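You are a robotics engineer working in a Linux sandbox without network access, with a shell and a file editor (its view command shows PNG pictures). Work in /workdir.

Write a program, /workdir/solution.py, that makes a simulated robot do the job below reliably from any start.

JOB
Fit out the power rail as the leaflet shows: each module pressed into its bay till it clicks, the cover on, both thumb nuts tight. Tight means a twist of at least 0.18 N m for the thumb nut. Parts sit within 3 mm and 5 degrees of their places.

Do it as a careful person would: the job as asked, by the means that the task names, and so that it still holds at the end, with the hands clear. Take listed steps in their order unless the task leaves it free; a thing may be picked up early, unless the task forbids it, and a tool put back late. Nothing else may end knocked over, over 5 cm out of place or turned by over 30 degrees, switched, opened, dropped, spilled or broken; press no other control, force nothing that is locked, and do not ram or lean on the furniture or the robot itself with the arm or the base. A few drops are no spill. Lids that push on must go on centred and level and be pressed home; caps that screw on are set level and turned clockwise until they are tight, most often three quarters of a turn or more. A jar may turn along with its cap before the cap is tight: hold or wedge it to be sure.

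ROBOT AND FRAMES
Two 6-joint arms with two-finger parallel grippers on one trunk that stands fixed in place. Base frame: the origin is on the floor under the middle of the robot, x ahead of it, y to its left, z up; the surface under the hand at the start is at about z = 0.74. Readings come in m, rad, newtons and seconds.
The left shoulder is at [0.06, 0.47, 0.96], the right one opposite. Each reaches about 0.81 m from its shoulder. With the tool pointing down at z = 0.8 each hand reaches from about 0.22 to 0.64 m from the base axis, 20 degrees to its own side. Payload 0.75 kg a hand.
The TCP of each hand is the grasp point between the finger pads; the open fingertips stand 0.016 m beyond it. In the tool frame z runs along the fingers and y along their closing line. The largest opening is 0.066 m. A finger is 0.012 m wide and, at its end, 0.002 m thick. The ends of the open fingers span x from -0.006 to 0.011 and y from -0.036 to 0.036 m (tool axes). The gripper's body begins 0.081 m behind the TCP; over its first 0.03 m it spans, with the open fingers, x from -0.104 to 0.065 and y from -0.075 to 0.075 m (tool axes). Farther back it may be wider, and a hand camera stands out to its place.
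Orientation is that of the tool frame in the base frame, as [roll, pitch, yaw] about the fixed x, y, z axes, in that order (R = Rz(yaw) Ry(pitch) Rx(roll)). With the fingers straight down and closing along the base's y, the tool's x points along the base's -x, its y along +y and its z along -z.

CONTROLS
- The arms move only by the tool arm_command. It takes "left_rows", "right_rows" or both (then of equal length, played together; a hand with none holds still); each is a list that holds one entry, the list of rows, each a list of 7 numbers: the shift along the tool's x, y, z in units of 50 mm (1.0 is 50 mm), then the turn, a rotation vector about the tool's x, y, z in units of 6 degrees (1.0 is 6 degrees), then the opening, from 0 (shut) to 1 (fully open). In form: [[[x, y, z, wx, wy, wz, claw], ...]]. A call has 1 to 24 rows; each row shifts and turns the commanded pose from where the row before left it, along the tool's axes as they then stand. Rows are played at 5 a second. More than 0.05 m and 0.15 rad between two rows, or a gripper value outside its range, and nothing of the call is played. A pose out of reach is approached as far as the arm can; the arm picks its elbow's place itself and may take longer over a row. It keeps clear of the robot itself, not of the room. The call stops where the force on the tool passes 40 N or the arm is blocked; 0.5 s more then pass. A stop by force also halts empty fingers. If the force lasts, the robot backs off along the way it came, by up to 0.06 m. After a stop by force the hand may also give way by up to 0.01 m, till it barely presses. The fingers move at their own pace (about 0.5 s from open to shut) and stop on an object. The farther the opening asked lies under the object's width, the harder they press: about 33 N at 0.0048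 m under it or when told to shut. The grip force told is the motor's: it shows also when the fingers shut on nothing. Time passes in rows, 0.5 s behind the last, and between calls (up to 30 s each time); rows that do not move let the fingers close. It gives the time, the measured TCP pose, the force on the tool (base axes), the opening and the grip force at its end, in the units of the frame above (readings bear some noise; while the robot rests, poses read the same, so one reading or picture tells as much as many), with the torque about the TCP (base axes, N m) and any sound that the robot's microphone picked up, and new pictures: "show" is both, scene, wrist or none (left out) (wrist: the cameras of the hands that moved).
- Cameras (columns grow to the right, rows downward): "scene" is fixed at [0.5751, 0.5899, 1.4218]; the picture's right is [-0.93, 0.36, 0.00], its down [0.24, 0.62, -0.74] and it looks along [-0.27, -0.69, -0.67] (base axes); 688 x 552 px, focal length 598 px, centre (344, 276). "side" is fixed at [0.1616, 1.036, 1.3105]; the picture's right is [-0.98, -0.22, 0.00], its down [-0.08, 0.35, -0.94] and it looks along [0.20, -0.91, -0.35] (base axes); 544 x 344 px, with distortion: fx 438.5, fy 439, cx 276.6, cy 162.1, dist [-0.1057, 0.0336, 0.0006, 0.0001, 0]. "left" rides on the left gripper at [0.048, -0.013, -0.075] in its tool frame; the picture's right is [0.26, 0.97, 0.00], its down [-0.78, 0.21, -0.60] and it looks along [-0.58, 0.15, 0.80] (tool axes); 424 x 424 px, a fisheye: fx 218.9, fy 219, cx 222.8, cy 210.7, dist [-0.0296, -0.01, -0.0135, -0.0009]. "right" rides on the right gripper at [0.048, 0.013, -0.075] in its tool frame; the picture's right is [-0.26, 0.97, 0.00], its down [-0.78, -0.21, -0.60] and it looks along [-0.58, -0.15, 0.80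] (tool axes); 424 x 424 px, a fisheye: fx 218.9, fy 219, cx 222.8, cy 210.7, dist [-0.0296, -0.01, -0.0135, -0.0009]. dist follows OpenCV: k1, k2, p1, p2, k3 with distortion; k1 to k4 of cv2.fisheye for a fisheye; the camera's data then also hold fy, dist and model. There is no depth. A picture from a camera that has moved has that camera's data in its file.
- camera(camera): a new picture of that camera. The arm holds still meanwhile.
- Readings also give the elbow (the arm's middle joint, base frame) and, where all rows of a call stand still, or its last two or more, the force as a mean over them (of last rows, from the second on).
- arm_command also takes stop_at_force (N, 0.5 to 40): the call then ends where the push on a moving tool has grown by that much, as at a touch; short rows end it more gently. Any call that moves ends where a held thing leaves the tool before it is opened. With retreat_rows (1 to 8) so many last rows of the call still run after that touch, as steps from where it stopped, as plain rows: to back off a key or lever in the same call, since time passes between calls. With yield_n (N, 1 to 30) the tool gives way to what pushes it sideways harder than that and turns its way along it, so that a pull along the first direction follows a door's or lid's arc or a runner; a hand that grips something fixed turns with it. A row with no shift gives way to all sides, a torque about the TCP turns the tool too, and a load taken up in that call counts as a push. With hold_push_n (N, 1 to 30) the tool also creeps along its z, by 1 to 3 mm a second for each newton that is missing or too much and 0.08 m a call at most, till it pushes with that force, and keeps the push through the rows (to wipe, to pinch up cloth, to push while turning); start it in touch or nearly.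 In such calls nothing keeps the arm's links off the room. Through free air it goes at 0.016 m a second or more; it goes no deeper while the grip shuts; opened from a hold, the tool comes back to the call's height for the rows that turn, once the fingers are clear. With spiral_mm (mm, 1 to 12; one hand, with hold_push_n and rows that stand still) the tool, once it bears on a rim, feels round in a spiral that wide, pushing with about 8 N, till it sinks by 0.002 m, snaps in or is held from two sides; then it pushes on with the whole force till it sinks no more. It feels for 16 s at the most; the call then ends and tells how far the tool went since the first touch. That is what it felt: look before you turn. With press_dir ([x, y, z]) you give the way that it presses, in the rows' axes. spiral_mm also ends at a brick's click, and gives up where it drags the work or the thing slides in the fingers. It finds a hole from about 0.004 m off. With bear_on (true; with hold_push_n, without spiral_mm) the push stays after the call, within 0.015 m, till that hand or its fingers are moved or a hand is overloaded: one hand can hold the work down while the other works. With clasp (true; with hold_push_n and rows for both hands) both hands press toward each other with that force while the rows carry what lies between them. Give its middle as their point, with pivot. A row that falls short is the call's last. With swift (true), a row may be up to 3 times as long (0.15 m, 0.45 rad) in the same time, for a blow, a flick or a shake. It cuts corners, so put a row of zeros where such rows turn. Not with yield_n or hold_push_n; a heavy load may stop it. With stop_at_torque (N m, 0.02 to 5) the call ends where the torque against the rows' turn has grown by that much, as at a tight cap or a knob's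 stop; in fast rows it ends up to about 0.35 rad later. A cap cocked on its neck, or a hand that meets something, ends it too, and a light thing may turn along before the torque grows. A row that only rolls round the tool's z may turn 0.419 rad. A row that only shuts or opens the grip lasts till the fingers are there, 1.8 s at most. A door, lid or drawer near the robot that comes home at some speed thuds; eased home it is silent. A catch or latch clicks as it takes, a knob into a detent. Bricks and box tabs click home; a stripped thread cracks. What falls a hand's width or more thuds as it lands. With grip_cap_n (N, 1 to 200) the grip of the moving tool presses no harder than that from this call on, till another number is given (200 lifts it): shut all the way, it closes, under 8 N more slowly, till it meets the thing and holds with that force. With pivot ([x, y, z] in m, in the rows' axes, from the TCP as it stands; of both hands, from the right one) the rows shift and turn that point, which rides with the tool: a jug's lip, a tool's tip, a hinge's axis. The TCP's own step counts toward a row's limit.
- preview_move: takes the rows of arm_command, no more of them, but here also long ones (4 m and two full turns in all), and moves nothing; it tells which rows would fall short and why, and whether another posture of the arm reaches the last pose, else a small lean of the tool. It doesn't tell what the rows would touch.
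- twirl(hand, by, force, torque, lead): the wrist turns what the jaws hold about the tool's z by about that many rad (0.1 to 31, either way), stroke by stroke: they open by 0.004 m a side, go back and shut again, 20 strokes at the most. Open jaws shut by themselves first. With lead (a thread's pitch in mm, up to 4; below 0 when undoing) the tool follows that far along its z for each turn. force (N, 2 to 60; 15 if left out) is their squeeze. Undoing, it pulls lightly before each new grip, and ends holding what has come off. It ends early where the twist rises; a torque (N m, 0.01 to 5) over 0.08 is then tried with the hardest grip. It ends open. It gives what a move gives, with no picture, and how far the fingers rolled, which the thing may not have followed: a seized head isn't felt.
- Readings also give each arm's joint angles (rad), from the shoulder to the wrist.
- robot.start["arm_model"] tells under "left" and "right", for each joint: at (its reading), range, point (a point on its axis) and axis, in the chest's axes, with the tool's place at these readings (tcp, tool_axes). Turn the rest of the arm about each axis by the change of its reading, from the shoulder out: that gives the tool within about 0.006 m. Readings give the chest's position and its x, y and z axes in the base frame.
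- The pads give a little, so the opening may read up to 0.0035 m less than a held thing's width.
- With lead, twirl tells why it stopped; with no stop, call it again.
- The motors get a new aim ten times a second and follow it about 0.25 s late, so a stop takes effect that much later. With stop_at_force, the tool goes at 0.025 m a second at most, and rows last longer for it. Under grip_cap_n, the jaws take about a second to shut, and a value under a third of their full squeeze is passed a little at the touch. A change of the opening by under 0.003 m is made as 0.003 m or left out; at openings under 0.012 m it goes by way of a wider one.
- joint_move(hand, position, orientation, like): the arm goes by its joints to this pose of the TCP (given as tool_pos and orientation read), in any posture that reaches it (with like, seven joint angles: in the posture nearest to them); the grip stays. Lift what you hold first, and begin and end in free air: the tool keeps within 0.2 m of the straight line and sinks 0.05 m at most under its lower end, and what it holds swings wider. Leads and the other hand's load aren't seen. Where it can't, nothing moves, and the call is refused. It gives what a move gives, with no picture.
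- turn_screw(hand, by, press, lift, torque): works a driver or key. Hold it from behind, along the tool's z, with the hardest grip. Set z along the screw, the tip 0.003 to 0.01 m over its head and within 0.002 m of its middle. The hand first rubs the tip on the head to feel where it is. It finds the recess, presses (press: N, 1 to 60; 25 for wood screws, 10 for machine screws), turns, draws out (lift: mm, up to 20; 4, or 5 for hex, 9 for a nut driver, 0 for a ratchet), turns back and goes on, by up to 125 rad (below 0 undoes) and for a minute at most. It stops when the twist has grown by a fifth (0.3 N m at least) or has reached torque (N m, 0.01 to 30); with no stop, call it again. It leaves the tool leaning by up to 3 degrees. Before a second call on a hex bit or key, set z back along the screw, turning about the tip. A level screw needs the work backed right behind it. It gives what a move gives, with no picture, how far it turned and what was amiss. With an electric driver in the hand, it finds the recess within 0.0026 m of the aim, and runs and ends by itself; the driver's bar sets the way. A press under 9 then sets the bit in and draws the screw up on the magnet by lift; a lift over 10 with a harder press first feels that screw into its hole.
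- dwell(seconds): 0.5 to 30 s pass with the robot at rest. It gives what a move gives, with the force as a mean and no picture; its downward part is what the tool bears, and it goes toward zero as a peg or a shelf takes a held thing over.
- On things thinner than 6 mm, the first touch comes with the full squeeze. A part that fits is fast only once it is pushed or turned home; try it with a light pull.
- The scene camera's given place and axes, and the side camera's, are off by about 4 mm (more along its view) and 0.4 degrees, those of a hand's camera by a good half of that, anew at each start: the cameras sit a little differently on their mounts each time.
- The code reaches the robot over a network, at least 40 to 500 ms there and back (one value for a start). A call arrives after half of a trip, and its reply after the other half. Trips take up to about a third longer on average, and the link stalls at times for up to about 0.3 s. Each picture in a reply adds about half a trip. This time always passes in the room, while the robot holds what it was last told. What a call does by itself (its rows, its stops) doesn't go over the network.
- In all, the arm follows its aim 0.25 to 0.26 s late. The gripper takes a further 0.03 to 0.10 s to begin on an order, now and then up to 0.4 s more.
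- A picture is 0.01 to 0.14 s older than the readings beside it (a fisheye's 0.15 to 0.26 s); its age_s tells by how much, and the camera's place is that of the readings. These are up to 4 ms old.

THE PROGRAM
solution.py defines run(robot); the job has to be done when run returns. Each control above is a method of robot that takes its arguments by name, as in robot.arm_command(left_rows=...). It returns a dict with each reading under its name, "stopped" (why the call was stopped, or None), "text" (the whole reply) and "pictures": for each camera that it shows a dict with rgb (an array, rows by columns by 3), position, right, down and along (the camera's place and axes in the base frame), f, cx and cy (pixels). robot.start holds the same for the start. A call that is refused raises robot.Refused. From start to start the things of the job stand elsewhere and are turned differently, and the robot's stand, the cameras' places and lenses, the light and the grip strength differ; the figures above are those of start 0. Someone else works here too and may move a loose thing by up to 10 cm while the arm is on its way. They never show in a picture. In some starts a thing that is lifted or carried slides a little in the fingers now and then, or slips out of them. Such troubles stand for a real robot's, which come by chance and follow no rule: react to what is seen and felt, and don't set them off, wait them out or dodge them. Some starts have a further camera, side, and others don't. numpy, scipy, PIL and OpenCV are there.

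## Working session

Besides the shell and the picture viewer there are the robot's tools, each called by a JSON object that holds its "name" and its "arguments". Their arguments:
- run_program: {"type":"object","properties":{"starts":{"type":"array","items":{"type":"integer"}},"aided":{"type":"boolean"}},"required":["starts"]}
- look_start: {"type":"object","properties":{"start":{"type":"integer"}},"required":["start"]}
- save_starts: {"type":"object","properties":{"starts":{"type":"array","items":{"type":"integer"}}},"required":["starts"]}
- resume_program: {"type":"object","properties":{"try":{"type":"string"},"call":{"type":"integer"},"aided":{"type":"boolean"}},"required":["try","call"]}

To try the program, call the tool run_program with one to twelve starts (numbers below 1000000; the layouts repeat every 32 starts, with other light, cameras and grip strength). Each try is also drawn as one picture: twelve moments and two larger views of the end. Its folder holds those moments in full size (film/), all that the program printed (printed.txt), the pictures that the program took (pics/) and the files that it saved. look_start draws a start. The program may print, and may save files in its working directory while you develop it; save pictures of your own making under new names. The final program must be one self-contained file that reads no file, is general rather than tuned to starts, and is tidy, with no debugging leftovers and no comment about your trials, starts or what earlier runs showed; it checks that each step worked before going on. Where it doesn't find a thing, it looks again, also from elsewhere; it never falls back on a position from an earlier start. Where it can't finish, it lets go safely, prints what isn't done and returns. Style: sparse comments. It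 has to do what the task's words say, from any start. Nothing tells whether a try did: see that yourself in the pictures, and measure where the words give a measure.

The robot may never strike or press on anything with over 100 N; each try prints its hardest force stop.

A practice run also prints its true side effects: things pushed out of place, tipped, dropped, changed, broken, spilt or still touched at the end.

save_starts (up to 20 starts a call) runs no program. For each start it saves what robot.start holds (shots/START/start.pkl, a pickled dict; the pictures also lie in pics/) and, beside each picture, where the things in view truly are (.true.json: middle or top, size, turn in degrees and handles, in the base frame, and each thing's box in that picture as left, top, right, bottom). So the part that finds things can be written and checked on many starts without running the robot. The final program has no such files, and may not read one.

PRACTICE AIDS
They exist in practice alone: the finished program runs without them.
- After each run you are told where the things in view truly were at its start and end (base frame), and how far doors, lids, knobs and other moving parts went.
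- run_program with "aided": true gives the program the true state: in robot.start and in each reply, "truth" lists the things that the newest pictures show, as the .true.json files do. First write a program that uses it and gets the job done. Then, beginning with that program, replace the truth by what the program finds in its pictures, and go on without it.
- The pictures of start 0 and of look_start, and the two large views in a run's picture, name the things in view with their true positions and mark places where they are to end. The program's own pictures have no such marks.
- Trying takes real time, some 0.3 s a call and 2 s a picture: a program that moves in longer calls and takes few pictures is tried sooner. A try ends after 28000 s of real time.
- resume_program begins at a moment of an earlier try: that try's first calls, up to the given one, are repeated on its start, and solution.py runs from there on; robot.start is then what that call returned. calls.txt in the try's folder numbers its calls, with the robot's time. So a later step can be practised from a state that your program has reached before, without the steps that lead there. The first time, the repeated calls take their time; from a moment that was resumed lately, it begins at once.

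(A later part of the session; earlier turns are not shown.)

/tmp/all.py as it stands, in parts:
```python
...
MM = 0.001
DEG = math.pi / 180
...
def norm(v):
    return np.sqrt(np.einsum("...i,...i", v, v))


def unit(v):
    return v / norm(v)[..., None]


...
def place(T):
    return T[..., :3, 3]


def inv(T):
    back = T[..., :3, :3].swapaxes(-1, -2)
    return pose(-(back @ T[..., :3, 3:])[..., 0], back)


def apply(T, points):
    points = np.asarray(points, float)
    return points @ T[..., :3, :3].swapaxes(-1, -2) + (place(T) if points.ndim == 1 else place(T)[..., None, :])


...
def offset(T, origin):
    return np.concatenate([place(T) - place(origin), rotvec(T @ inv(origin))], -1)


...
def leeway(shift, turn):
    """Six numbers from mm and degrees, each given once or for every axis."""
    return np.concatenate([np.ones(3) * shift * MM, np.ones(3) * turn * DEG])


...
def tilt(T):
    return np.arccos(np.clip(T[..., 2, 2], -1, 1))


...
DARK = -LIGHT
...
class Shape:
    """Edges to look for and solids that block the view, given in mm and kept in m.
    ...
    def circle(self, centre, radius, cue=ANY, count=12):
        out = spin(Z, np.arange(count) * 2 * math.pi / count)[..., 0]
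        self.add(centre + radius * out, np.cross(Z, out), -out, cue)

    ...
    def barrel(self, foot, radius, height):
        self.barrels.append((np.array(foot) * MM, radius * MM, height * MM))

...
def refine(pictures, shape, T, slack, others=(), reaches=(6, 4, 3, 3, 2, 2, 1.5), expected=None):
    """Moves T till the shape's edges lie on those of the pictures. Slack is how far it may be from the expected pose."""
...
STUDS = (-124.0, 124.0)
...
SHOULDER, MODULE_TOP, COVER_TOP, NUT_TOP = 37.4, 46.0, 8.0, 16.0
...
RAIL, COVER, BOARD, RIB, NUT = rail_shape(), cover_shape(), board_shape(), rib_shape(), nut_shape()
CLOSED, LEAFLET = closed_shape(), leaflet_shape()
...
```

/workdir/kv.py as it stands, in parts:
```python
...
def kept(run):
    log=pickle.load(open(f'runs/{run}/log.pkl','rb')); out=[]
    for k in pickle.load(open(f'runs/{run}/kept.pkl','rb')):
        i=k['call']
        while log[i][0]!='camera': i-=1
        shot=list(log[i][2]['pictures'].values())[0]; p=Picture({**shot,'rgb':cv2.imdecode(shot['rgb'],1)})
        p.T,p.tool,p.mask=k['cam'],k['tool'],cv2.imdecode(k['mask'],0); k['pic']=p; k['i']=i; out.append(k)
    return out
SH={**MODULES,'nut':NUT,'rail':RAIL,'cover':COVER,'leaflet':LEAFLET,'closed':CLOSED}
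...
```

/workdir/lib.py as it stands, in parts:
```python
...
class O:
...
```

View /workdir/v/a.png

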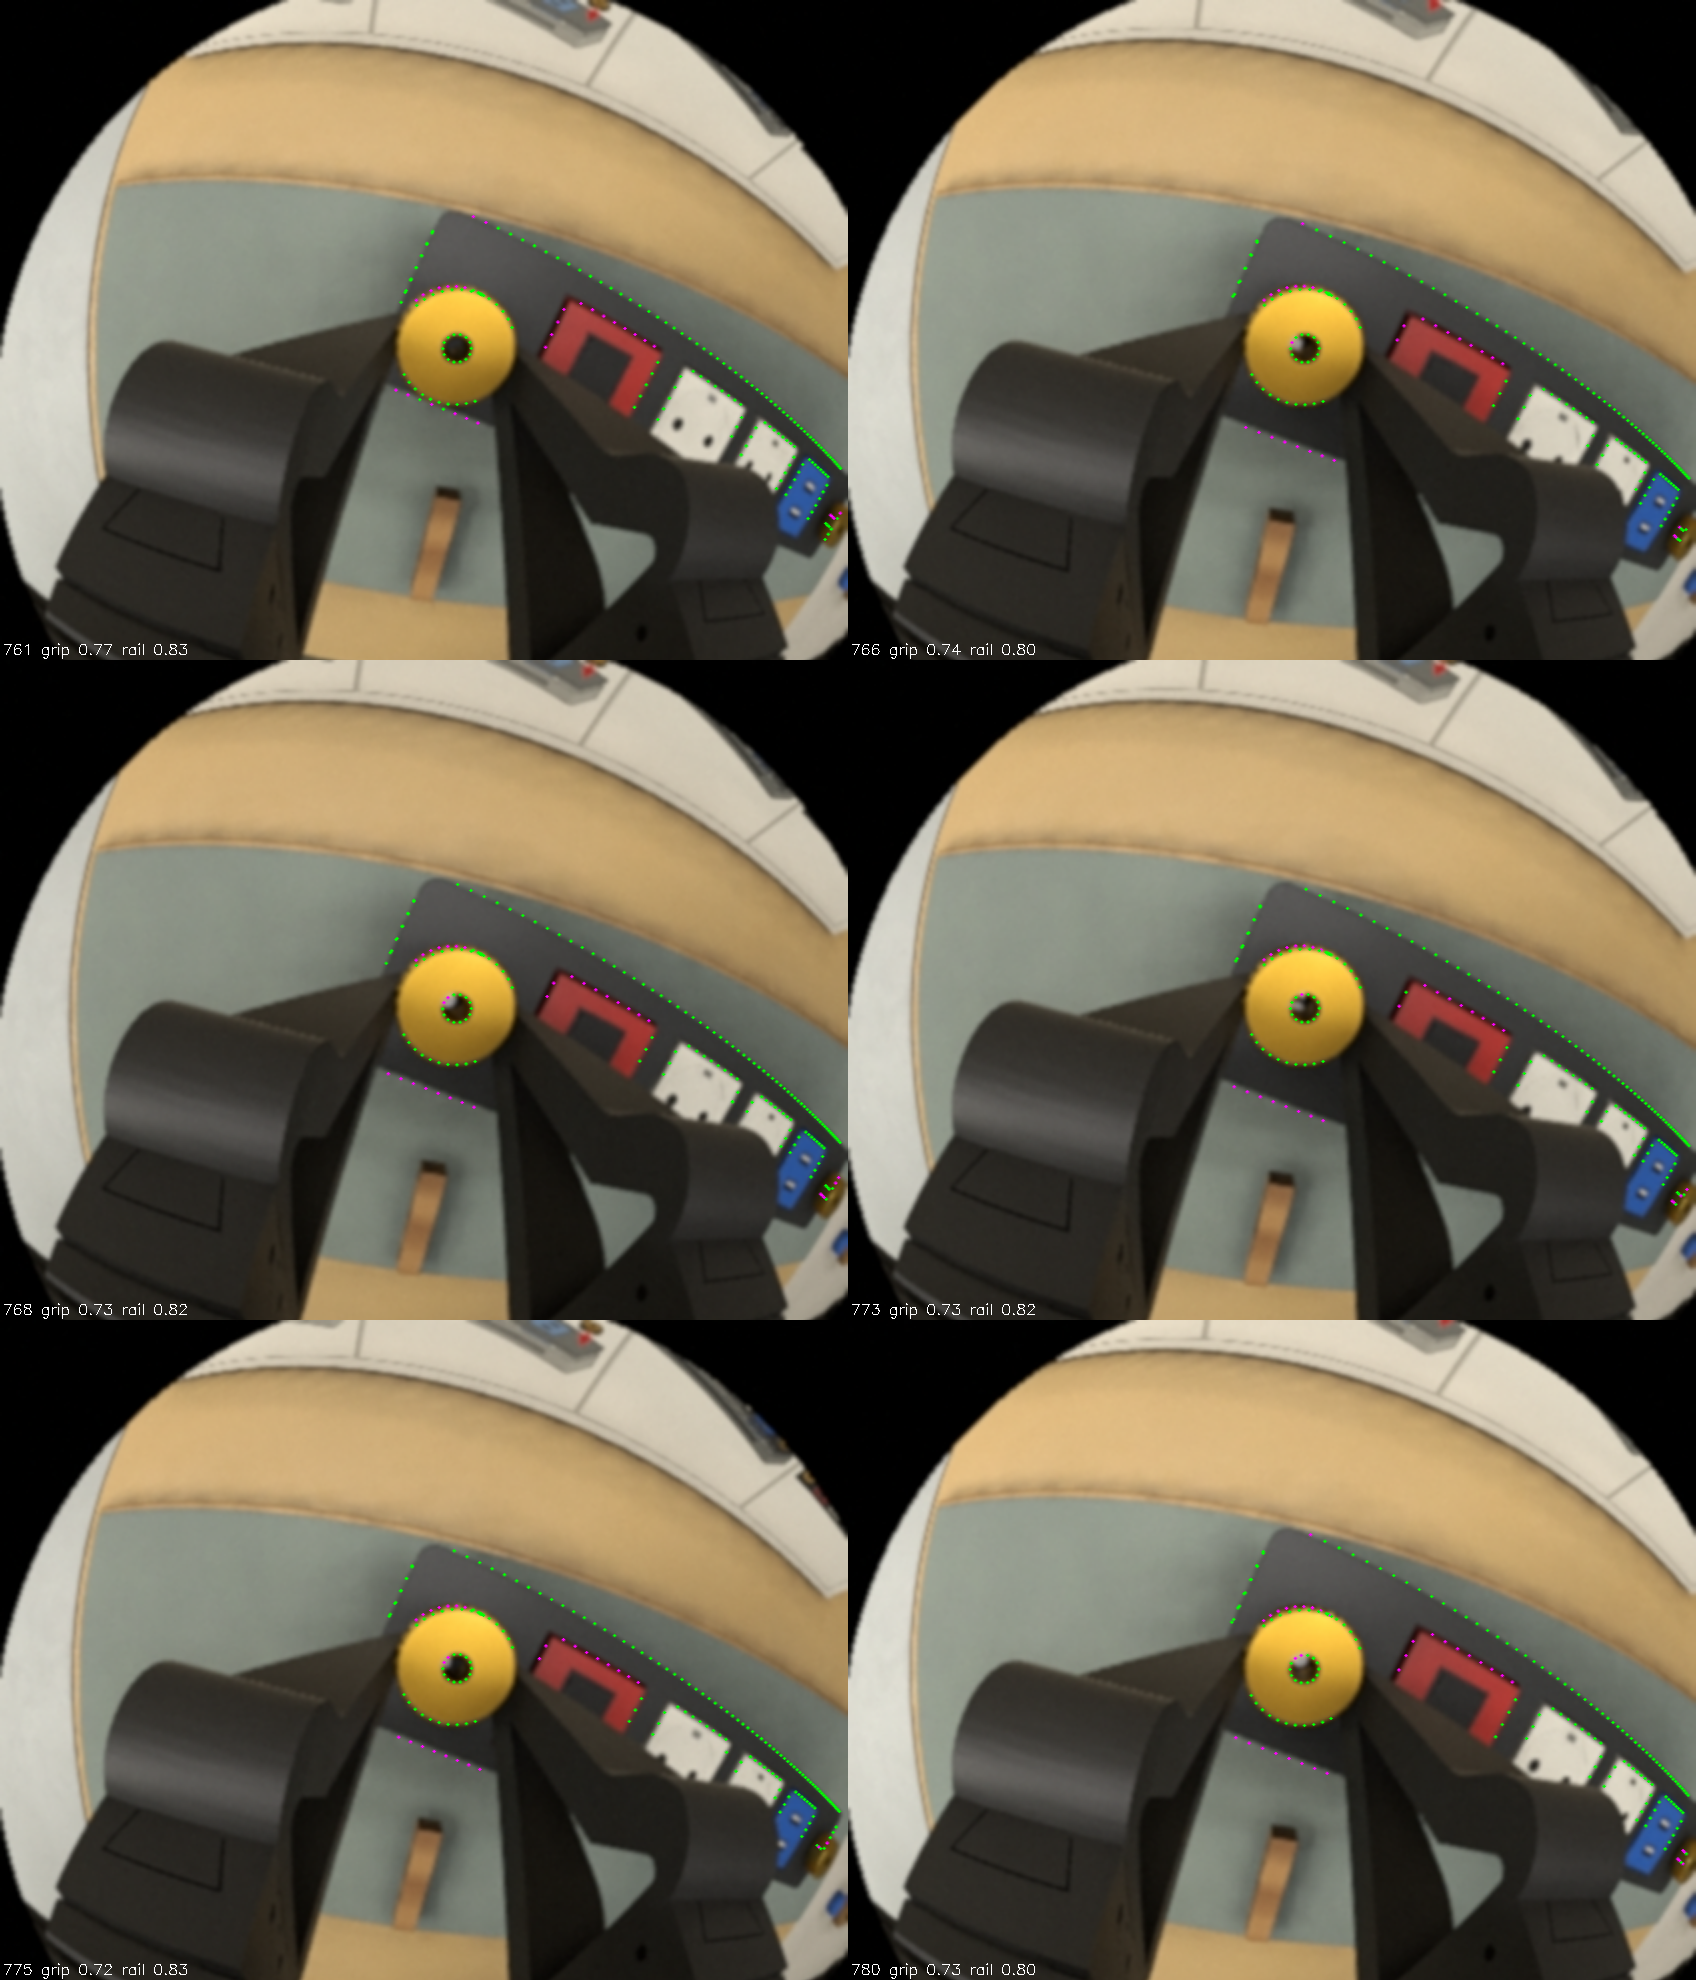

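```bash
cd /workdir && head -60 runs/017_start4/trace.txt | cut -c1-150; echo; head -30 runs/018_start4/trace.txt | cut -c1-150; sed -n '/^NUT/,/^$/p' src/40_parts.py; grep -n "NUT\|STUD" src/40_parts.py
```

```text
 239 sight thumb nut 0.74 83 contrast 0.99 (587.7 337.2 747.3 tilt 2.3 yaw -136.9) moved [1.46 1.24 -0.04]
 239    rib now 0.00 (587.7 337.2 747.3 tilt 0.0 yaw -136.9)
 239 plan thumb nut left 0.24 lean 22.50 closing [0.00 1.00 0.00] rests 2484
 242 sight thumb nut 0.73 83 contrast 0.90 (587.0 335.7 747.3 tilt 1.5 yaw -136.9) moved [-0.69 -1.56 0.02]
 242    rib now 0.00 (587.0 335.7 747.3 tilt 0.0 yaw -136.9)
 244 at grasp [0.38 0.22 0.39 -0.02 -0.03 0.06] [-6.20 -0.50 3.00]
 245 gap 24.70 [0.66 0.01 0.38 -0.19 -0.14 0.10] [-6.40 0.59 1.96]
 247 grip 0.70 0.77 48 [-0.35 0.17 -0.57 0.05 0.36 -0.02] [0.73 -0.16 -1.05 -0.04 1.80 0.02] gap 24.70
 247 next 0.00 3.04
 247 arc 2.88 [-300.0 -405.0] lean 24.85
 250 grip 0.77 0.81 48 [-0.27 0.07 0.50 -0.04 -0.34 0.02] [-0.63 0.17 0.91 0.05 -1.08 -0.02] gap 24.70
 250 rail 0.60 192 [-0.02 0.43 -0.48 0.09 0.23 -0.04]
 255 grip 0.76 0.77 48 [0.05 -0.03 -0.09 0.03 -0.21 -0.01] [-0.19 0.05 0.25 0.04 -0.52 -0.02] gap 24.70
 255 rail 0.60 175 [-0.17 0.27 -0.15 0.08 0.22 -0.00]
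 258 over [0.77 0.05 5.50 0.25 -0.34 -0.15] [12.4 -9.20 -1.20]
 258 CHECKPOINT over
 259 down 0 [-0.23 -1.53 -0.73 0.06 -0.36 0.26] [-4.71 3.26 -0.03]
 260 down -2 [-0.16 -1.04 -1.13 0.03 -0.25 0.02] [-6.08 4.55 1.35]
 261 down -4 [-0.36 0.35 -2.21 0.28 -0.45 0.36] [-5.65 4.47 0.84]
 262 down -6 [0.10 0.61 -2.51 0.12 -0.33 0.03] [-8.51 6.95 3.45]
 263 down -8 [0.10 0.71 -2.61 0.12 -0.33 0.03] [-7.40 5.49 5.33]
 264 grip 0.40 0.73 48 [-1.09 0.02 0.50 -0.01 0.10 0.00] [1.12 -0.04 -0.58 0.03 6.12 -0.02] gap 24.50
 264 rail 0.63 174 [-1.42 -0.33 0.64 -0.05 0.43 -0.77]
 264 now [-0.20 0.40 -3.19 -5.70 -2.53 0.79]
 264 CHECKPOINT on

 264 arc 2.81 [-250.0 -355.0]
 265 stroke 0 True [1.51 -0.45 59.8] 4.53 [-12.0 3.20 0.40] [-0.05 -0.15 0.08]
 266    open [1.53 -0.34 60.0] 4.55 [-4.25 1.83 -0.58] [-0.06 -0.07 0.03]
 267    back [0.12 0.19 64.4] 109.94 [-10.4 6.90 0.00] [-0.10 -0.06 -0.05]
 268   TRUE mb nut [0.599, 0.14, 0.818] None mb nut [0.506, -0.317, 0.753] None r rail [0.599, 0.016, 0.781] None
 268 rail 0.63 183 [-0.05 -0.16 0.20 -0.08 0.37 -0.07]
 268    nut 0.76 [-0.49 0.38 58.8] [-0.97 1.20 57.3]
 270    at [-0.76 -0.50 57.4] 110.16 [-2.30 0.50 2.20] [-0.02 0.09 -0.01]
 271    shut 25.00 [-0.25 -0.60 57.2] 110.04 [-7.31 5.60 1.22] [-0.04 -0.17 -0.07]
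 271 CHECKPOINT s0
 272 stroke 1 True [0.29 -0.38 56.9] 4.32 [-12.2 5.00 0.60] [0.06 -0.40 0.06]
 273    open [0.29 -0.38 57.0] 4.26 [-3.43 1.67 -0.64] [-0.06 -0.08 0.05]
 274    back [-0.11 1.50 62.0] 110.13 [-9.90 7.90 -0.70] [-0.05 -0.10 -0.04]
 275   TRUE mb nut [0.599, 0.141, 0.818] None mb nut [0.506, -0.317, 0.753] None r rail [0.599, 0.017, 0.781] None
 275 rail 0.63 179 [0.12 0.22 -0.08 -0.01 0.44 0.16]
 275    nut 0.76 [-0.68 1.21 58.1] [-1.18 0.56 57.3]
 277    at [-0.31 -0.14 57.4] 110.16 [-4.80 3.30 1.30] [0.11 0.07 0.01]
 278    shut 24.50 [-0.01 -0.12 57.2] 110.27 [-2.96 2.31 2.36] [-0.11 0.22 -0.01]
 278 CHECKPOINT s1
 279 stroke 2 True [0.11 -0.13 56.9] 4.17 [-10.3 4.90 0.20] [0.14 -0.35 0.06]
 280    open [0.21 -0.02 57.0] 4.08 [-3.15 1.41 -0.33] [-0.04 -0.07 0.01]
 281    back [0.34 -0.10 60.2] 109.84 [-9.80 7.30 0.20] [-0.13 -0.03 -0.06]
 282   TRUE mb nut [0.6, 0.141, 0.817] None mb nut [0.506, -0.317, 0.753] None r rail [0.6, 0.017, 0.781] None
 282 rail 0.64 181 [0.27 -0.03 0.09 -0.04 0.45 -0.00]
 282    nut 0.74 [-0.39 0.84 58.1] [-1.51 0.82 57.3]
 284    at [-0.15 1.77 62.2] 110.31 [2.90 -1.20 -1.60] [-0.13 -0.02 -0.04]
 285    shut 25.00 [-0.65 1.88 62.6] 110.30 [2.36 -0.88 -0.68] [-0.06 -0.13 -0.08]
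 285 CHECKPOINT s2
 286 stroke 3 True [2.53 0.25 61.8] 4.14 [-11.4 3.70 4.20] [0.06 -0.33 0.13]
 287    open [2.54 0.25 62.1] 4.03 [-5.98 2.60 -0.86] [-0.04 -0.06 0.01]
8:STUDS = (-124.0, 124.0)
9:FLOOR, RIM, BLOCK, STUD_TOP = 8.0, 34.0, 46.0, 63.0
11:SHOULDER, MODULE_TOP, COVER_TOP, NUT_TOP = 37.4, 46.0, 8.0, 16.0
26:        shape.barrel((k * 124, 0, BLOCK), 3, STUD_TOP - BLOCK)
66:    for x in STUDS:
67:        shape.barrel((x, 0, top), 3, STUD_TOP - top - 0.5)
117:    for radius, low, high in ((8, 0, 4), (13, 4, NUT_TOP)):
120:    shape.circle((0, 0, NUT_TOP), 13, count=39)
121:    for z in (0, NUT_TOP):
126:RAIL, COVER, BOARD, RIB, NUT = rail_shape(), cover_shape(), board_shape(), rib_shape(), nut_shape()
```

```bash
cd /workdir && cat src/65_sight.py
```

```text
# ---------------------------------------------------------------- the loose parts

FACES = rot(np.array([0 * X, X, -X, Y, -Y, 2 * X]) * math.pi / 2)
QUARTERS = spin(Z, np.arange(4) * math.pi / 2)
HALF_TURN = pose(axes=QUARTERS[2])


class Part(Thing):
    """Width is what the jaws span, middle the point between them. Turns are those that leave its looks the same.

    Travel is how far above its home it is already guided by the rail."""

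    turns = np.array([0, 180]) * DEG
    doubt = leeway(3, 3)
    play = leeway((1.5, 0.5, 1.5), (0.4, 0.8, 0.4))
    slide = leeway((4, 0.5, 4), (0.4, 7, 0.4))

    def __init__(self, name, shape, width, middle):
        super().__init__(name, shape, None)
        self.width, self.middle, self.opening = width * MM, np.array(middle) * MM, (width + 11) * MM

    @property
    def centre(self):
        return apply(self.T, self.middle)

    def poses(self, centres, axes):
        return pose(centres - axes @ self.middle, axes)

    def update(self, T):
        """Takes a new pose; of those that look alike, the one nearest to the old."""
        turns = T @ pose(axes=spin(Z, self.turns))
        self.T = turns[apart(turns, self.T)[1].argmin()]

    def weigh_rib(self, picture, others):
        pass

    def at_rest(self, T):
        """A part that lies nearly flat on a face lies quite flat."""
        up = T[2, :3]
        return turned(T, T[:3, :3] @ np.cross(self.flat(up), up), apply(T, self.middle))

    def flat(self, up):
        return np.round(up) * (np.abs(up).max() > math.cos(5 * DEG))

    def squared(self, grip):
        """The jaws centre a part and set it square to themselves."""
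        closing = grip[1, :3]
        grip = turned(grip, grip[:3, :3] @ np.cross(self.across(closing), closing), apply(grip, self.middle))
        return shifted(grip, -Y * apply(grip, self.middle)[1])

    def across(self, closing):
        return np.round(closing)


class SmallPart(Part):
    """Found by its tint, and may lie on any face."""

    def tinted(self, picture):
        return np.log(picture.rgb + 10) @ np.float32(self.tint)

    def peaks(self, pictures, board, height, terrain, others):
        """Free places at this height whose colour stands out like the part's, the clearest first."""
        cell = 4 * MM
        grid = np.stack(np.meshgrid(np.arange(-0.46, 0.46, cell), np.arange(-0.2, 0.24, cell), [0.0]), -1)[:, :, 0]
        points = apply(board, grid) * [1, 1, 0] + Z * height
        free = terrain.top(points, 0.25 * self.width) < height + 15 * MM
        size = self.width / cell
        layers = [np.full(free.shape, np.nan)]
        for picture in pictures:
            tint = sample(self.tinted(picture), picture.project(points))
            shown = picture.shows(points) & (norm(points - place(picture.T)) < 0.42)
            for other in others:
                shown &= ~other.shape.hides(apply(inv(other.T), points), apply(inv(other.T), place(picture.T)), MM)
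            if shown.any():
                tint = np.uint8(np.clip((tint - np.median(tint[shown])) * 60 + 128, 0, 255))
                around = cv2.medianBlur(np.where(shown, tint, np.uint8(128)), 2 * int(1.1 * size) + 1)
                layers.append(np.where(shown, (tint.astype(np.float32) - around) / 60, np.nan))
        response = np.nansum(np.clip(layers, -0.2, 0.7), 0) / (np.isfinite(layers).sum(0) + 0.5)
        response = cv2.GaussianBlur(np.float32(response), (0, 0), 0.25 * size)
        crest = (response >= cv2.dilate(response, np.ones((2 * int(0.5 * size) + 1,) * 2))) & (response > 0.04) & free
        return points[crest][np.argsort(-response[crest])]

    def contrast(self, pictures, T):
        """How much the part's colour stands out where it is thought to be."""
        ring = spin(Z, np.arange(16) * math.pi / 8)[..., 0] * self.width
        centre, contrasts = apply(T, self.middle), []
        for picture in pictures:
            across = np.cross(ring, unit(centre - place(picture.T)))
            inner, outer = centre + 0.35 * across, centre + 1.3 * self.width * unit(across)
            tint = self.tinted(picture)
            inner, outer = (sample(tint, picture.project(p))[picture.shows(p)] for p in (inner, outer))
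            if len(inner) > 5 and len(outer) > 3:
                contrasts.append(np.percentile(inner, 70) - np.median(outer))
        return np.median(contrasts) if contrasts else 0.0

    def locate(self, pictures, centre, others):
        """The part's pose, if its middle is within about a centimetre of the given place."""
        count = 5000
        faces = FACES[np.maximum(random.integers(-6, 6, count), 0)]
        axes = rot(random.normal(size=(count, 3)) * [0.17, 0.17, 0]) @ spin(Z, random.uniform(0, 2 * math.pi, count)) @ faces
        guesses = self.poses(centre + random.normal(size=(count, 3)) * 0.13 * self.width, axes)
        fit = search(pictures, self.shape, guesses, leeway(1.5, 0.2 / self.width), others)
        rivals = self.poses(apply(fit.T, self.middle), fit.T[:3, :3] @ self.lookalikes)
        fits = [refine(pictures, self.shape, T, leeway(4, 8), others, (4, 3, 2, 1.5)) for T in rivals]
        return max(fits, key=lambda fit: fit.score + 0.03 * fit.T[2, 2])

    def alike(self, T):
        """All poses in which it would do as well as in the given one."""
        return T[..., None, :, :] @ pose(axes=spin(Z, self.free_turns))


class Module(SmallPart):
    """Carries a tally of the evidence that its rib is on the side it is thought to be on."""

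    TINTS = {"red": (1, -1, 0), "blue": (-1, 0, 1), "white": (0, 0, 1)}
    travel = 22 * MM
    lookalikes = (QUARTERS[:2, None] @ FACES).reshape(-1, 3, 3).swapaxes(1, 2)
    free_turns = np.zeros(1)
    rest_turns = np.arange(0, 360, 15) * DEG
    sides = FACES[[1, 3, 4]]

    def __init__(self, colour):
        super().__init__(colour + " module", MODULES[colour], 45, (0, 0, 23))
        self.colour, self.tint, self.rib = colour, self.TINTS[colour], 0.0

    def update(self, T):
        old = self.T
        super().update(T)
        self.rib *= apart(self.T, old)[1] < 25 * DEG

    def weigh_rib(self, picture, others):
        """Adds what a picture tells of the rib's side, and turns the part's frame round if that is the other one."""
        self.rib += self.rib_sign(picture, self.T, others) - self.rib_sign(picture, self.T @ HALF_TURN, others)
        if self.rib < 0:
            self.T, self.rib = self.T @ HALF_TURN, -self.rib

    @staticmethod
    def rib_sign(picture, T, others):
        """Above zero where the back face shows a rib, below zero where it is plain."""
        eye = apply(inv(T), place(picture.T)) - np.array([0, 22.5, 11]) * MM
        marks = []
        for x in (0, -11 * MM, 11 * MM):
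            at = T @ pose(X * x)
            edges = picture.visible(RIB, at, others)
            if len(edges) < 20 or eye[1] < 0.3 * norm(eye):
                return 0.0
            marks.append(picture.steps(*picture.trace(edges, at), edges[:, 3], 1.0)[1].mean())
        note("   rib", np.array(marks), norm(eye) * 1e3, unit(eye))  # DEV
        return np.clip((marks[0] - min(marks[1:]) - 0.08) / 0.06, -1, 2) * eye[1] / norm(eye) * (0.15 / norm(eye)) ** 2

    def grasps(self):
        """Poses of the tool in the part's frame, and what each costs. Fingers on the back face stay above the rib."""
        quarters, leans = (v.ravel() for v in np.meshgrid(range(4), np.arange(-170, 181, 10) * DEG))
        across = quarters % 2 == 0
        quarters, leans, across = (v[~across | (np.abs(leans) < 71 * DEG)] for v in (quarters, leans, across))
        axes = tool_axes(quarters * math.pi / 2, leans)
        return pose(np.outer(31.5 + 3.5 * across, Z * MM) - axes @ PAD, axes), 0.3 * np.sin(leans) ** 2


class Nut(SmallPart):
    tint = (0, 1, -1)
    travel = 12 * MM
    lookalikes = FACES[[0, 5]]
    turns = np.arange(0, 360, 2) * DEG
    free_turns = np.arange(0, 360, 10) * DEG
    rest_turns = np.zeros(1)
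    sides = FACES[1:2]

    def __init__(self):
        super().__init__("thumb nut", NUT, 26, (0, 0, 10))

    def flat(self, up):
        return unit(up * [1, 1, 0]) if abs(up[2]) < 0.15 else np.round(up) * (abs(up[2]) > math.cos(9 * DEG))

    def across(self, closing):
        return unit(closing * [1, 1, 0])

    def grasps(self):
        leans = np.arange(-172.5, 181, 7.5) * DEG
        axes = tool_axes(0 * leans, leans)
        return pose(np.outer(9 + 1.5 * np.cos(leans), Z * MM) - axes @ NIP, axes), 0.3 * np.sin(leans) ** 2


class Cover(Part):
    """It is held by an end piece, with one finger in the outer window."""

    travel = 6 * MM
    doubt = leeway((3, 3, 2), (0.6, 0.6, 1.2))
    play = leeway((1.5, 0.8, 1.5), (0.8, 1.5, 0.6))
    slide = leeway((4, 1, 4), (2, 7, 2))

    def __init__(self):
        super().__init__("cover", COVER, 45.35, (-119.3, 0, 4))

    def flat(self, up):
        return Z * (up[2] > math.cos(1.2 * DEG))

    def peaks(self, pictures, board, height, terrain, others):
        """It is large enough to be looked for from the board's middle."""
        return [place(board) * [1, 1, 0] + Z * height]

    def contrast(self, pictures, T):
        return 1.0

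    def locate(self, pictures, centre, others):
        """The cover's pose, if it lies roughly along the rail within about a decimetre of the given place."""
        guesses = nudged(pose(centre, QUARTERS[3]), random.normal(size=(40000, 6)) * leeway((60, 80, 8), (3, 3, 12)))
        return search(pictures, self.shape, guesses, leeway(3, 1.2), others, (6, 4, 3, 2))

    def grasps(self):
        leans = np.tile(np.arange(0, 51, 5), 2) * DEG
        headings = np.repeat([90, -90], len(leans) // 2) * DEG
        axes = tool_axes(headings, leans)
        across = np.sin(headings) * (4.5 * np.tan(leans) - 5.25 * np.cos(leans))
        return pose(self.middle * X + (np.outer(across, Y) + 1.5 * Z) * MM - axes @ HEEL, axes), leans ** 2
```

```bash
cd /workdir && cat src/30_fit.py && sed -n '50,128p' src/40_parts.py
```

```text
# ---------------------------------------------------------------- fitting shapes to pictures

class Shape:
    """Edges to look for and solids that block the view, given in mm and kept in m.

    An edge point holds its place, its direction, the way to its inner side and the colour step going inward."""

    def __init__(self, spacing):
        self.spacing = spacing
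        self.edges = np.zeros((0, 4, 3))
        self.boxes = []
        self.barrels = []

    def add(self, points, along, inward, cue):
        rows = np.stack(np.broadcast_arrays(points * MM, along, inward, cue), 1)
        self.edges = np.concatenate([self.edges, rows])

    def line(self, a, b, inward=Z, cue=ANY, trim=1.0):
        a, b = np.array(a, float), np.array(b, float)
        length = norm(b - a) - 2 * trim
        count = max(1, int(length / self.spacing))
        self.add(a + np.outer(trim + (np.arange(count) + 0.5) / count * length, unit(b - a)), unit(b - a), inward, cue)

    def rectangle(self, centre, half_u, half_v, cue=ANY, trim=1.0, v=Y):
        centre = np.array(centre, float)
        for k in SIDES:
            self.line(centre + k * half_v * v - half_u * X, centre + k * half_v * v + half_u * X, -k * v, cue, trim)
            self.line(centre + k * half_u * X - half_v * v, centre + k * half_u * X + half_v * v, -k * X, cue, trim)

    def circle(self, centre, radius, cue=ANY, count=12):
        out = spin(Z, np.arange(count) * 2 * math.pi / count)[..., 0]
        self.add(centre + radius * out, np.cross(Z, out), -out, cue)

    def box(self, corner, opposite):
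        self.boxes.append(np.sort([corner, opposite], 0) * MM)

    def barrel(self, foot, radius, height):
        self.barrels.append((np.array(foot) * MM, radius * MM, height * MM))

    def joined(self, *others):
        """This shape together with others, each given with its place."""
        whole = Shape(self.spacing)
        for shape, at in ((self, np.zeros(3)), *others):
            whole.edges = np.concatenate([whole.edges, shape.edges + np.outer([1, 0, 0, 0], at)])
            whole.boxes += [box + at for box in shape.boxes]
            whole.barrels += [(foot + at, radius, height) for foot, radius, height in shape.barrels]
        return whole

    def solids(self):
        """The corner points of each solid."""
        ring = spin(Z, np.arange(12) * math.pi / 6)[..., 0]
        return ([np.array(list(itertools.product(*box.T))) for box in self.boxes]
                + [np.vstack([foot + ring * radius, foot + ring * radius + Z * height])
                   for foot, radius, height in self.barrels])

    def outline(self, eye):
        """All edge points, with the flanks of the round pieces as seen from the eye."""
        rows = [self.edges]
        for foot, radius, height in self.barrels:
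            to = (eye - foot)[:2]
            half = math.acos(min(1, radius / (norm(to) + 1e-9)))
            for out in spin(Z, math.atan2(to[1], to[0]) + half * np.array(SIDES))[..., 0]:
                rows.append([[foot + out * radius + Z * z, Z, -out, ANY] for z in np.arange(1.5 * MM, height - MM, 2 * MM)])
        return np.concatenate(rows)

    def hides(self, points, eye, margin):
        """Which of the points this shape hides from the eye, all in its own frame."""
        start, ray = (np.moveaxis(v, -1, 0).astype(np.float32, order="C")
                      for v in np.broadcast_arrays(points, eye - points + 1e-9))
        pace, hidden = 1 / ray, np.zeros(ray.shape[1:], bool)

        def span(axis, low, high):
            a, b = (float(low - margin) - start[axis]) * pace[axis], (float(high + margin) - start[axis]) * pace[axis]
            return np.minimum(a, b), np.maximum(a, b)

        def overlap(*spans):
            near, far = 0, 1
            for a, b in spans:
                near, far = np.maximum(near, a), np.minimum(far, b)
            return near < far

        for low, high in self.boxes:
            hidden |= overlap(*(span(axis, low[axis], high[axis]) for axis in range(3)))
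        for foot, radius, height in self.barrels:
            x, y, square = start[0] - foot[0], start[1] - foot[1], ray[0] ** 2 + ray[1] ** 2
            middle = -(x * ray[0] + y * ray[1]) / square
            half = np.sqrt(np.maximum(middle ** 2 - (x ** 2 + y ** 2 - (radius + margin) ** 2) / square, 0))
            hidden |= overlap((middle - half, middle + half), span(2, foot[2], foot[2] + height))
        return hidden


class Fit:
    """A pose, the share of the edge points that agree with it, their number and the information they give."""

    def __init__(self, T, score=0.0, count=0, info=np.zeros((6, 6))):
        self.T, self.score, self.count, self.info = T, score, count, info


def refine(pictures, shape, T, slack, others=(), reaches=(6, 4, 3, 3, 2, 2, 1.5), expected=None):
    """Moves T till the shape's edges lie on those of the pictures. Slack is how far it may be from the expected pose."""
    stiff = np.diag(1 / np.square(slack))
    fit = Fit(T)
    for k, reach in enumerate(reaches):
        if k % 3 == 0:
            seen = [(picture, picture.visible(shape, fit.T, others)) for picture in pictures]
        rows = [picture.equations(edges, fit.T, reach) for picture, edges in seen if len(edges)]
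        if not rows:
            return Fit(T)
        J, distance, trust = (np.concatenate(part) for part in zip(*rows))
        step, drift = np.zeros(6), offset(fit.T, T if expected is None else expected)
        for _ in range(4):
            weight = trust / (1 + ((distance - J @ step) / (0.3 * reach)) ** 2) ** 2 / (0.5 + 0.15 * reach) ** 2
            info = (J.T * weight) @ J
            step = np.linalg.solve(info + stiff, (J.T * weight) @ distance - stiff @ drift)
        agree = trust * np.exp(-0.5 * ((distance - J @ step) / 0.6) ** 2)
        fit = Fit(nudged(fit.T, step), agree.sum() / (len(agree) + 5), len(agree), info)
    return fit


def search(pictures, shape, guesses, scatter, others=(), spreads=(4, 3, 2), finalists=6, slack=None, expected=None):
    """The best fit near any of many guessed poses. Scatter is how far the nearest guess may be off."""
    edges = shape.edges[random.permutation(len(shape.edges))[:130]]
    for k, spread in enumerate(spreads):
        if k:
            parents = guesses[random.integers(0, random.integers(1, min(len(guesses), 240) + 1, 1500))]
            guesses = np.concatenate([guesses[:60], nudged(parents, random.normal(size=(1500, 6)) * scatter / k)])
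        batches = np.array_split(guesses, len(guesses) // 1000 + 1)
        match, count = sum(np.hstack([p.rate(shape, edges, batch, spread) for batch in batches]) for p in pictures)
        guesses = guesses[np.argsort(-match / (count + 0.5 * count.max() + 1))]
    fits = []
    while len(guesses) and len(fits) < finalists:
        fits.append(refine(pictures, shape, guesses[0], 4 * scatter if slack is None else slack, others, expected=expected))
        guesses = guesses[norm(offset(guesses, guesses[0]) / scatter) > 2.5]
    return max(fits, key=lambda fit: fit.score * fit.count / (fit.count + 20))


def refit(picture, shape, T, doubt, others=()):
    """Fits a shape that is within about the doubt of T."""
    guesses = nudged(T, random.normal(size=(1500, 6)) * doubt)
    return search([picture], shape, guesses, np.minimum(0.6 * doubt, leeway(1.2, 2)), others, (3, 2), 4, doubt, T)
        shape.rectangle((x, 0, 0), 20.15, 20.15, LIGHT, 2)
        shape.rectangle((x, 0, COVER_TOP), 20.15, 20.15, trim=2)
    return shape


def closed_shape():
    """The rail with its modules and its cover."""
    shape, top = Shape(4), BLOCK + COVER_TOP
    shape.box((-142, -29, 0), (142, 29, RIM))
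    shape.box((-139.5, -22, RIM), (139.5, 22, BLOCK))
    shape.box((-142, -29, BLOCK + 0.5), (142, 29, top))
    shape.rectangle((0, -29, 17), 100, 6.6, DARK, v=Z)
    shape.rectangle((0, 0, BLOCK + 0.5), 142, 29, trim=7)
    shape.rectangle((0, 0, top), 142, 29, trim=7)
    for x, colour in zip(BAYS, ORDER):
        shape.rectangle((x, 0, top + 0.8), 19.65, 19.65, X if colour == "red" else Z, 2)
    for x in STUDS:
        shape.barrel((x, 0, top), 3, STUD_TOP - top - 0.5)
    return shape


def board_shape():
    shape = Shape(9)
    shape.rectangle((0, 0, 0), 305.5, 100.7, -WARM, 4)
    return shape


def leaflet_shape():
    """The origin is the middle of its lower edge."""
    shape = Shape(14)
    shape.rectangle(150 * LEAFLET_SLOPE, 210, 150, Z, 8, LEAFLET_SLOPE)
    for length in range(20, 300, 40):
        shape.box((-208, length * LEAFLET_SLOPE[1] + 2, -8), (208, 190, length * LEAFLET_SLOPE[2]))
    return shape


def module_shape(colour):
    """A module without its rib."""
    shape = Shape(3.5)
    shape.box((-22.5, -22.5, 0), (22.5, 22.5, SHOULDER))
    shape.box((-19.4, -19.4, SHOULDER), (19.4, 19.4, MODULE_TOP - 0.9))
    for half, low, high in ((22.5, 0.8, SHOULDER), (19.4, SHOULDER, MODULE_TOP)):
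        shape.rectangle((0, 0, high), half, half, trim=2)
        for i, k in itertools.product(SIDES, SIDES):
            shape.line((i * half, k * half, low), (i * half, k * half, high), X)
    shape.rectangle((0, 0, 0.8), 22.5, 22.5, trim=2)
    if colour == "red":
        shape.rectangle((0, 0, MODULE_TOP + 0.45), 9.5, 13.5, -X)
    for k in SIDES:
        if colour == "white":
            shape.circle((k * 9.5, 0, MODULE_TOP - 0.9), 2.4, DARK, 10)
        if colour == "blue":
            shape.rectangle((0, k * 8, MODULE_TOP + 0.4), 6.7, 3, -Z, 0)
    return shape


def rib_shape():
    shape = Shape(1.2)
    shape.box((-3.1, 22.5, 0), (3.1, 25, 22))
    shape.box((-22.5, -22.5, 0), (22.5, 22.5, SHOULDER))
    shape.rectangle((0, 25, 11), 3.1, 11, trim=0.3, v=Z)
    shape.rectangle((0, 22.5, 11), 3.1, 11, trim=0.3, v=Z)
    return shape


def nut_shape():
    shape = Shape(2)
    for radius, low, high in ((8, 0, 4), (13, 4, NUT_TOP)):
        shape.barrel((0, 0, low), radius, high - low)
        shape.circle((0, 0, low), radius, count=3 * radius)
    shape.circle((0, 0, NUT_TOP), 13, count=39)
    for z in (0, NUT_TOP):
        shape.circle((0, 0, z), 3.15, DARK, 14)
    return shape


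RAIL, COVER, BOARD, RIB, NUT = rail_shape(), cover_shape(), board_shape(), rib_shape(), nut_shape()
CLOSED, LEAFLET = closed_shape(), leaflet_shape()
MODULES = {colour: module_shape(colour) for colour in ORDER}
```

```bash
cd /workdir && cat > t.py <<'E'
from kv import *
K=kept('022_start4')
by={}
for k in K: by.setdefault(k['i'],{})[k['tag']]=k
def mk(r,hole=True,top=NUT_TOP):
    shape = Shape(2)
    for radius, low, high in ((8, 0, 4), (r, 4, top)):
        shape.barrel((0, 0, low), radius, high - low)
        shape.circle((0, 0, low), radius, count=int(3 * radius))
    shape.circle((0, 0, top), r, count=39)
    if hole:
      for z in (0, top): shape.circle((0, 0, z), 3.15, DARK, 14)
    return shape
for i in (22,27,35,41,761,766,773,780,788,796,804):
    d=by[i]; kr=d['rail']; kn=d.get('grip') or d['nut']; p=kr['pic']
    stud=STUDS[1] if i<700 else STUDS[0]
    others=[O(SH[n],T) for n,T in kr['others'] if n in SH]
    if 'grip' in d: others.append(O(NUT,kn['T']))
    out=f'{i} '
    wide=refine([p],CLOSED,kr['T'],leeway(10,3),others,(2,2,1.5,1.5,1.5,1.5))
    for R in (kr['T'],wide.T):
        out+=' | '+str(place(inv(R)@kn['T'])*1e3-[stud,0,63])
    out+=f' rail wide {wide.score:.2f} {offset(wide.T,kr["T"])*U}'
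    print(out)
    for r,h in ((13,True),(13,False)):
        f=refine([p],mk(r,h),kn['T'],leeway(10,10),(),(2,2,1.5,1.5,1.5,1.5))
        print('      nut',r,h,f'{f.score:.2f}',f.count,place(inv(kr['T'])@f.T)*1e3-[stud,0,63],'tilt %.1f'%(tilt(inv(kr['T'])@f.T)/DEG), 'eye',unit(apply(inv(kr['T']),place(p.T))-[stud*MM,0,.07]), norm(place(p.T)-place(f.T))*1e3)
E
python3 t.py
```

```text
22  | [0.45 1.42 8.12] | [0.68 1.25 9.11] rail wide 0.81 [-0.04  0.64 -0.28  0.32  0.09  0.04]
      nut 13 True 0.86 49 [0.7  1.29 8.25] tilt 2.3 eye [0.47 0.15 0.87] 106.41388460834632
      nut 13 False 0.82 35 [0.79 1.3  8.4 ] tilt 2.4 eye [0.47 0.15 0.87] 106.24220045047547
27  | [-0.29 -0.15 -4.79] | [-0.27 -0.16 -4.7 ] rail wide 0.83 [-0.03  0.06 -0.01  0.04  0.04  0.  ]
      nut 13 True 0.86 49 [-0.28 -0.15 -4.81] tilt 0.9 eye [0.54 0.13 0.83] 106.88129133424324
      nut 13 False 0.82 35 [-0.22 -0.16 -4.74] tilt 1.0 eye [0.54 0.13 0.83] 106.7844808506956
35  | [-0.56  0.7  -3.96] | [-0.69  0.64 -4.12] rail wide 0.87 [-0.26 -0.2   0.04 -0.06  0.36 -0.02]
      nut 13 True 0.81 83 [-0.96  0.85 -4.22] tilt 0.8 eye [ 0.79 -0.17  0.59] 118.99573076706271
      nut 13 False 0.79 69 [-0.94  0.89 -4.22] tilt 0.8 eye [ 0.79 -0.17  0.59] 118.98715989094563
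41  | [-0.53  0.59 -4.  ] | [-0.66  0.54 -4.11] rail wide 0.87 [-0.16 -0.17  0.03 -0.04  0.23 -0.01]
      nut 13 True 0.75 90 [-1.28  0.77 -4.34] tilt 0.8 eye [ 0.86 -0.2   0.47] 106.90780938200189
      nut 13 False 0.73 76 [-1.27  0.77 -4.35] tilt 0.8 eye [ 0.86 -0.2   0.47] 106.9087038490281
761  | [-2.73 -4.09 10.97] | [-2.7  -3.75 11.31] rail wide 0.83 [ 0.72 -0.24 -0.06 -0.26 -0.8   0.  ]
      nut 13 True 0.86 59 [-1.06 -4.12 10.79] tilt 4.8 eye [-0.15  0.09  0.99] 112.27507170717229
      nut 13 False 0.79 45 [-0.9  -4.13 10.53] tilt 5.3 eye [-0.15  0.09  0.99] 112.55651226702183
766  | [ 1.46  1.65 -2.38] | [ 1.47  1.99 -1.53] rail wide 0.86 [ 2.3  -0.65 -0.48 -0.69 -2.49 -0.01]
      nut 13 True 0.82 57 [ 3.36  1.67 -2.12] tilt 7.2 eye [-0.15  0.14  0.98] 111.49376203180742
      nut 13 False 0.82 44 [ 3.01  1.21 -2.87] tilt 5.6 eye [-0.15  0.14  0.98] 112.22740740044578
773  | [ 0.21  2.77 -2.23] | [ 0.21  3.1  -1.38] rail wide 0.88 [ 2.21 -0.66 -0.5  -0.68 -2.38 -0.01]
      nut 13 True 0.81 58 [ 1.93  2.82 -2.34] tilt 6.3 eye [-0.16  0.15  0.98] 111.54502997108055
      nut 13 False 0.83 43 [ 1.78  2.36 -2.69] tilt 5.7 eye [-0.16  0.15  0.98] 111.91000754772446
780  | [ 1.01 -1.01 -5.29] | [ 0.99 -0.82 -4.24] rail wide 0.84 [ 2.1  -0.68 -0.47 -0.69 -2.28 -0.01]
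      nut 13 True 0.75 51 [ 1.58 -1.33 -5.57] tilt 2.4 eye [-0.15  0.14  0.98] 111.72985817114021
      nut 13 False 0.72 37 [ 1.2  -1.47 -5.61] tilt 2.1 eye [-0.15  0.14  0.98] 111.73155944314269
788  | [-0.99  0.21 -3.95] | [-1.02  0.32 -4.17] rail wide 0.79 [-0.62 -0.01  0.45 -0.01  0.46 -0.02]
      nut 13 True 0.69 84 [-1.38  0.62 -4.29] tilt 0.8 eye [ 0.56 -0.58  0.59] 127.00912174798104
      nut 13 False 0.67 69 [-1.52  0.8  -4.44] tilt 0.5 eye [ 0.56 -0.58  0.59] 127.28303306080532
796  | [-0.61  0.06 -3.61] | [-0.73  0.25 -3.94] rail wide 0.80 [-0.76 -0.09  0.57 -0.01  0.53 -0.  ]
      nut 13 True 0.65 85 [-1.42  0.55 -4.21] tilt 1.2 eye [ 0.56 -0.58  0.59] 121.6969493469805
      nut 13 False 0.64 70 [-1.31  0.32 -4.07] tilt 1.9 eye [ 0.56 -0.58  0.59] 121.41714198719352
804  | [-0.64 -0.38 -3.71] | [-0.74 -0.25 -3.95] rail wide 0.79 [-0.66 -0.08  0.45 -0.02  0.42 -0.04]
      nut 13 True 0.72 88 [-0.7  -0.33 -3.78] tilt 1.2 eye [ 0.58 -0.59  0.55] 115.21702017395572
      nut 13 False 0.71 72 [-0.73 -0.34 -3.76] tilt 1.1 eye [ 0.58 -0.59  0.55] 115.21736843185856
```

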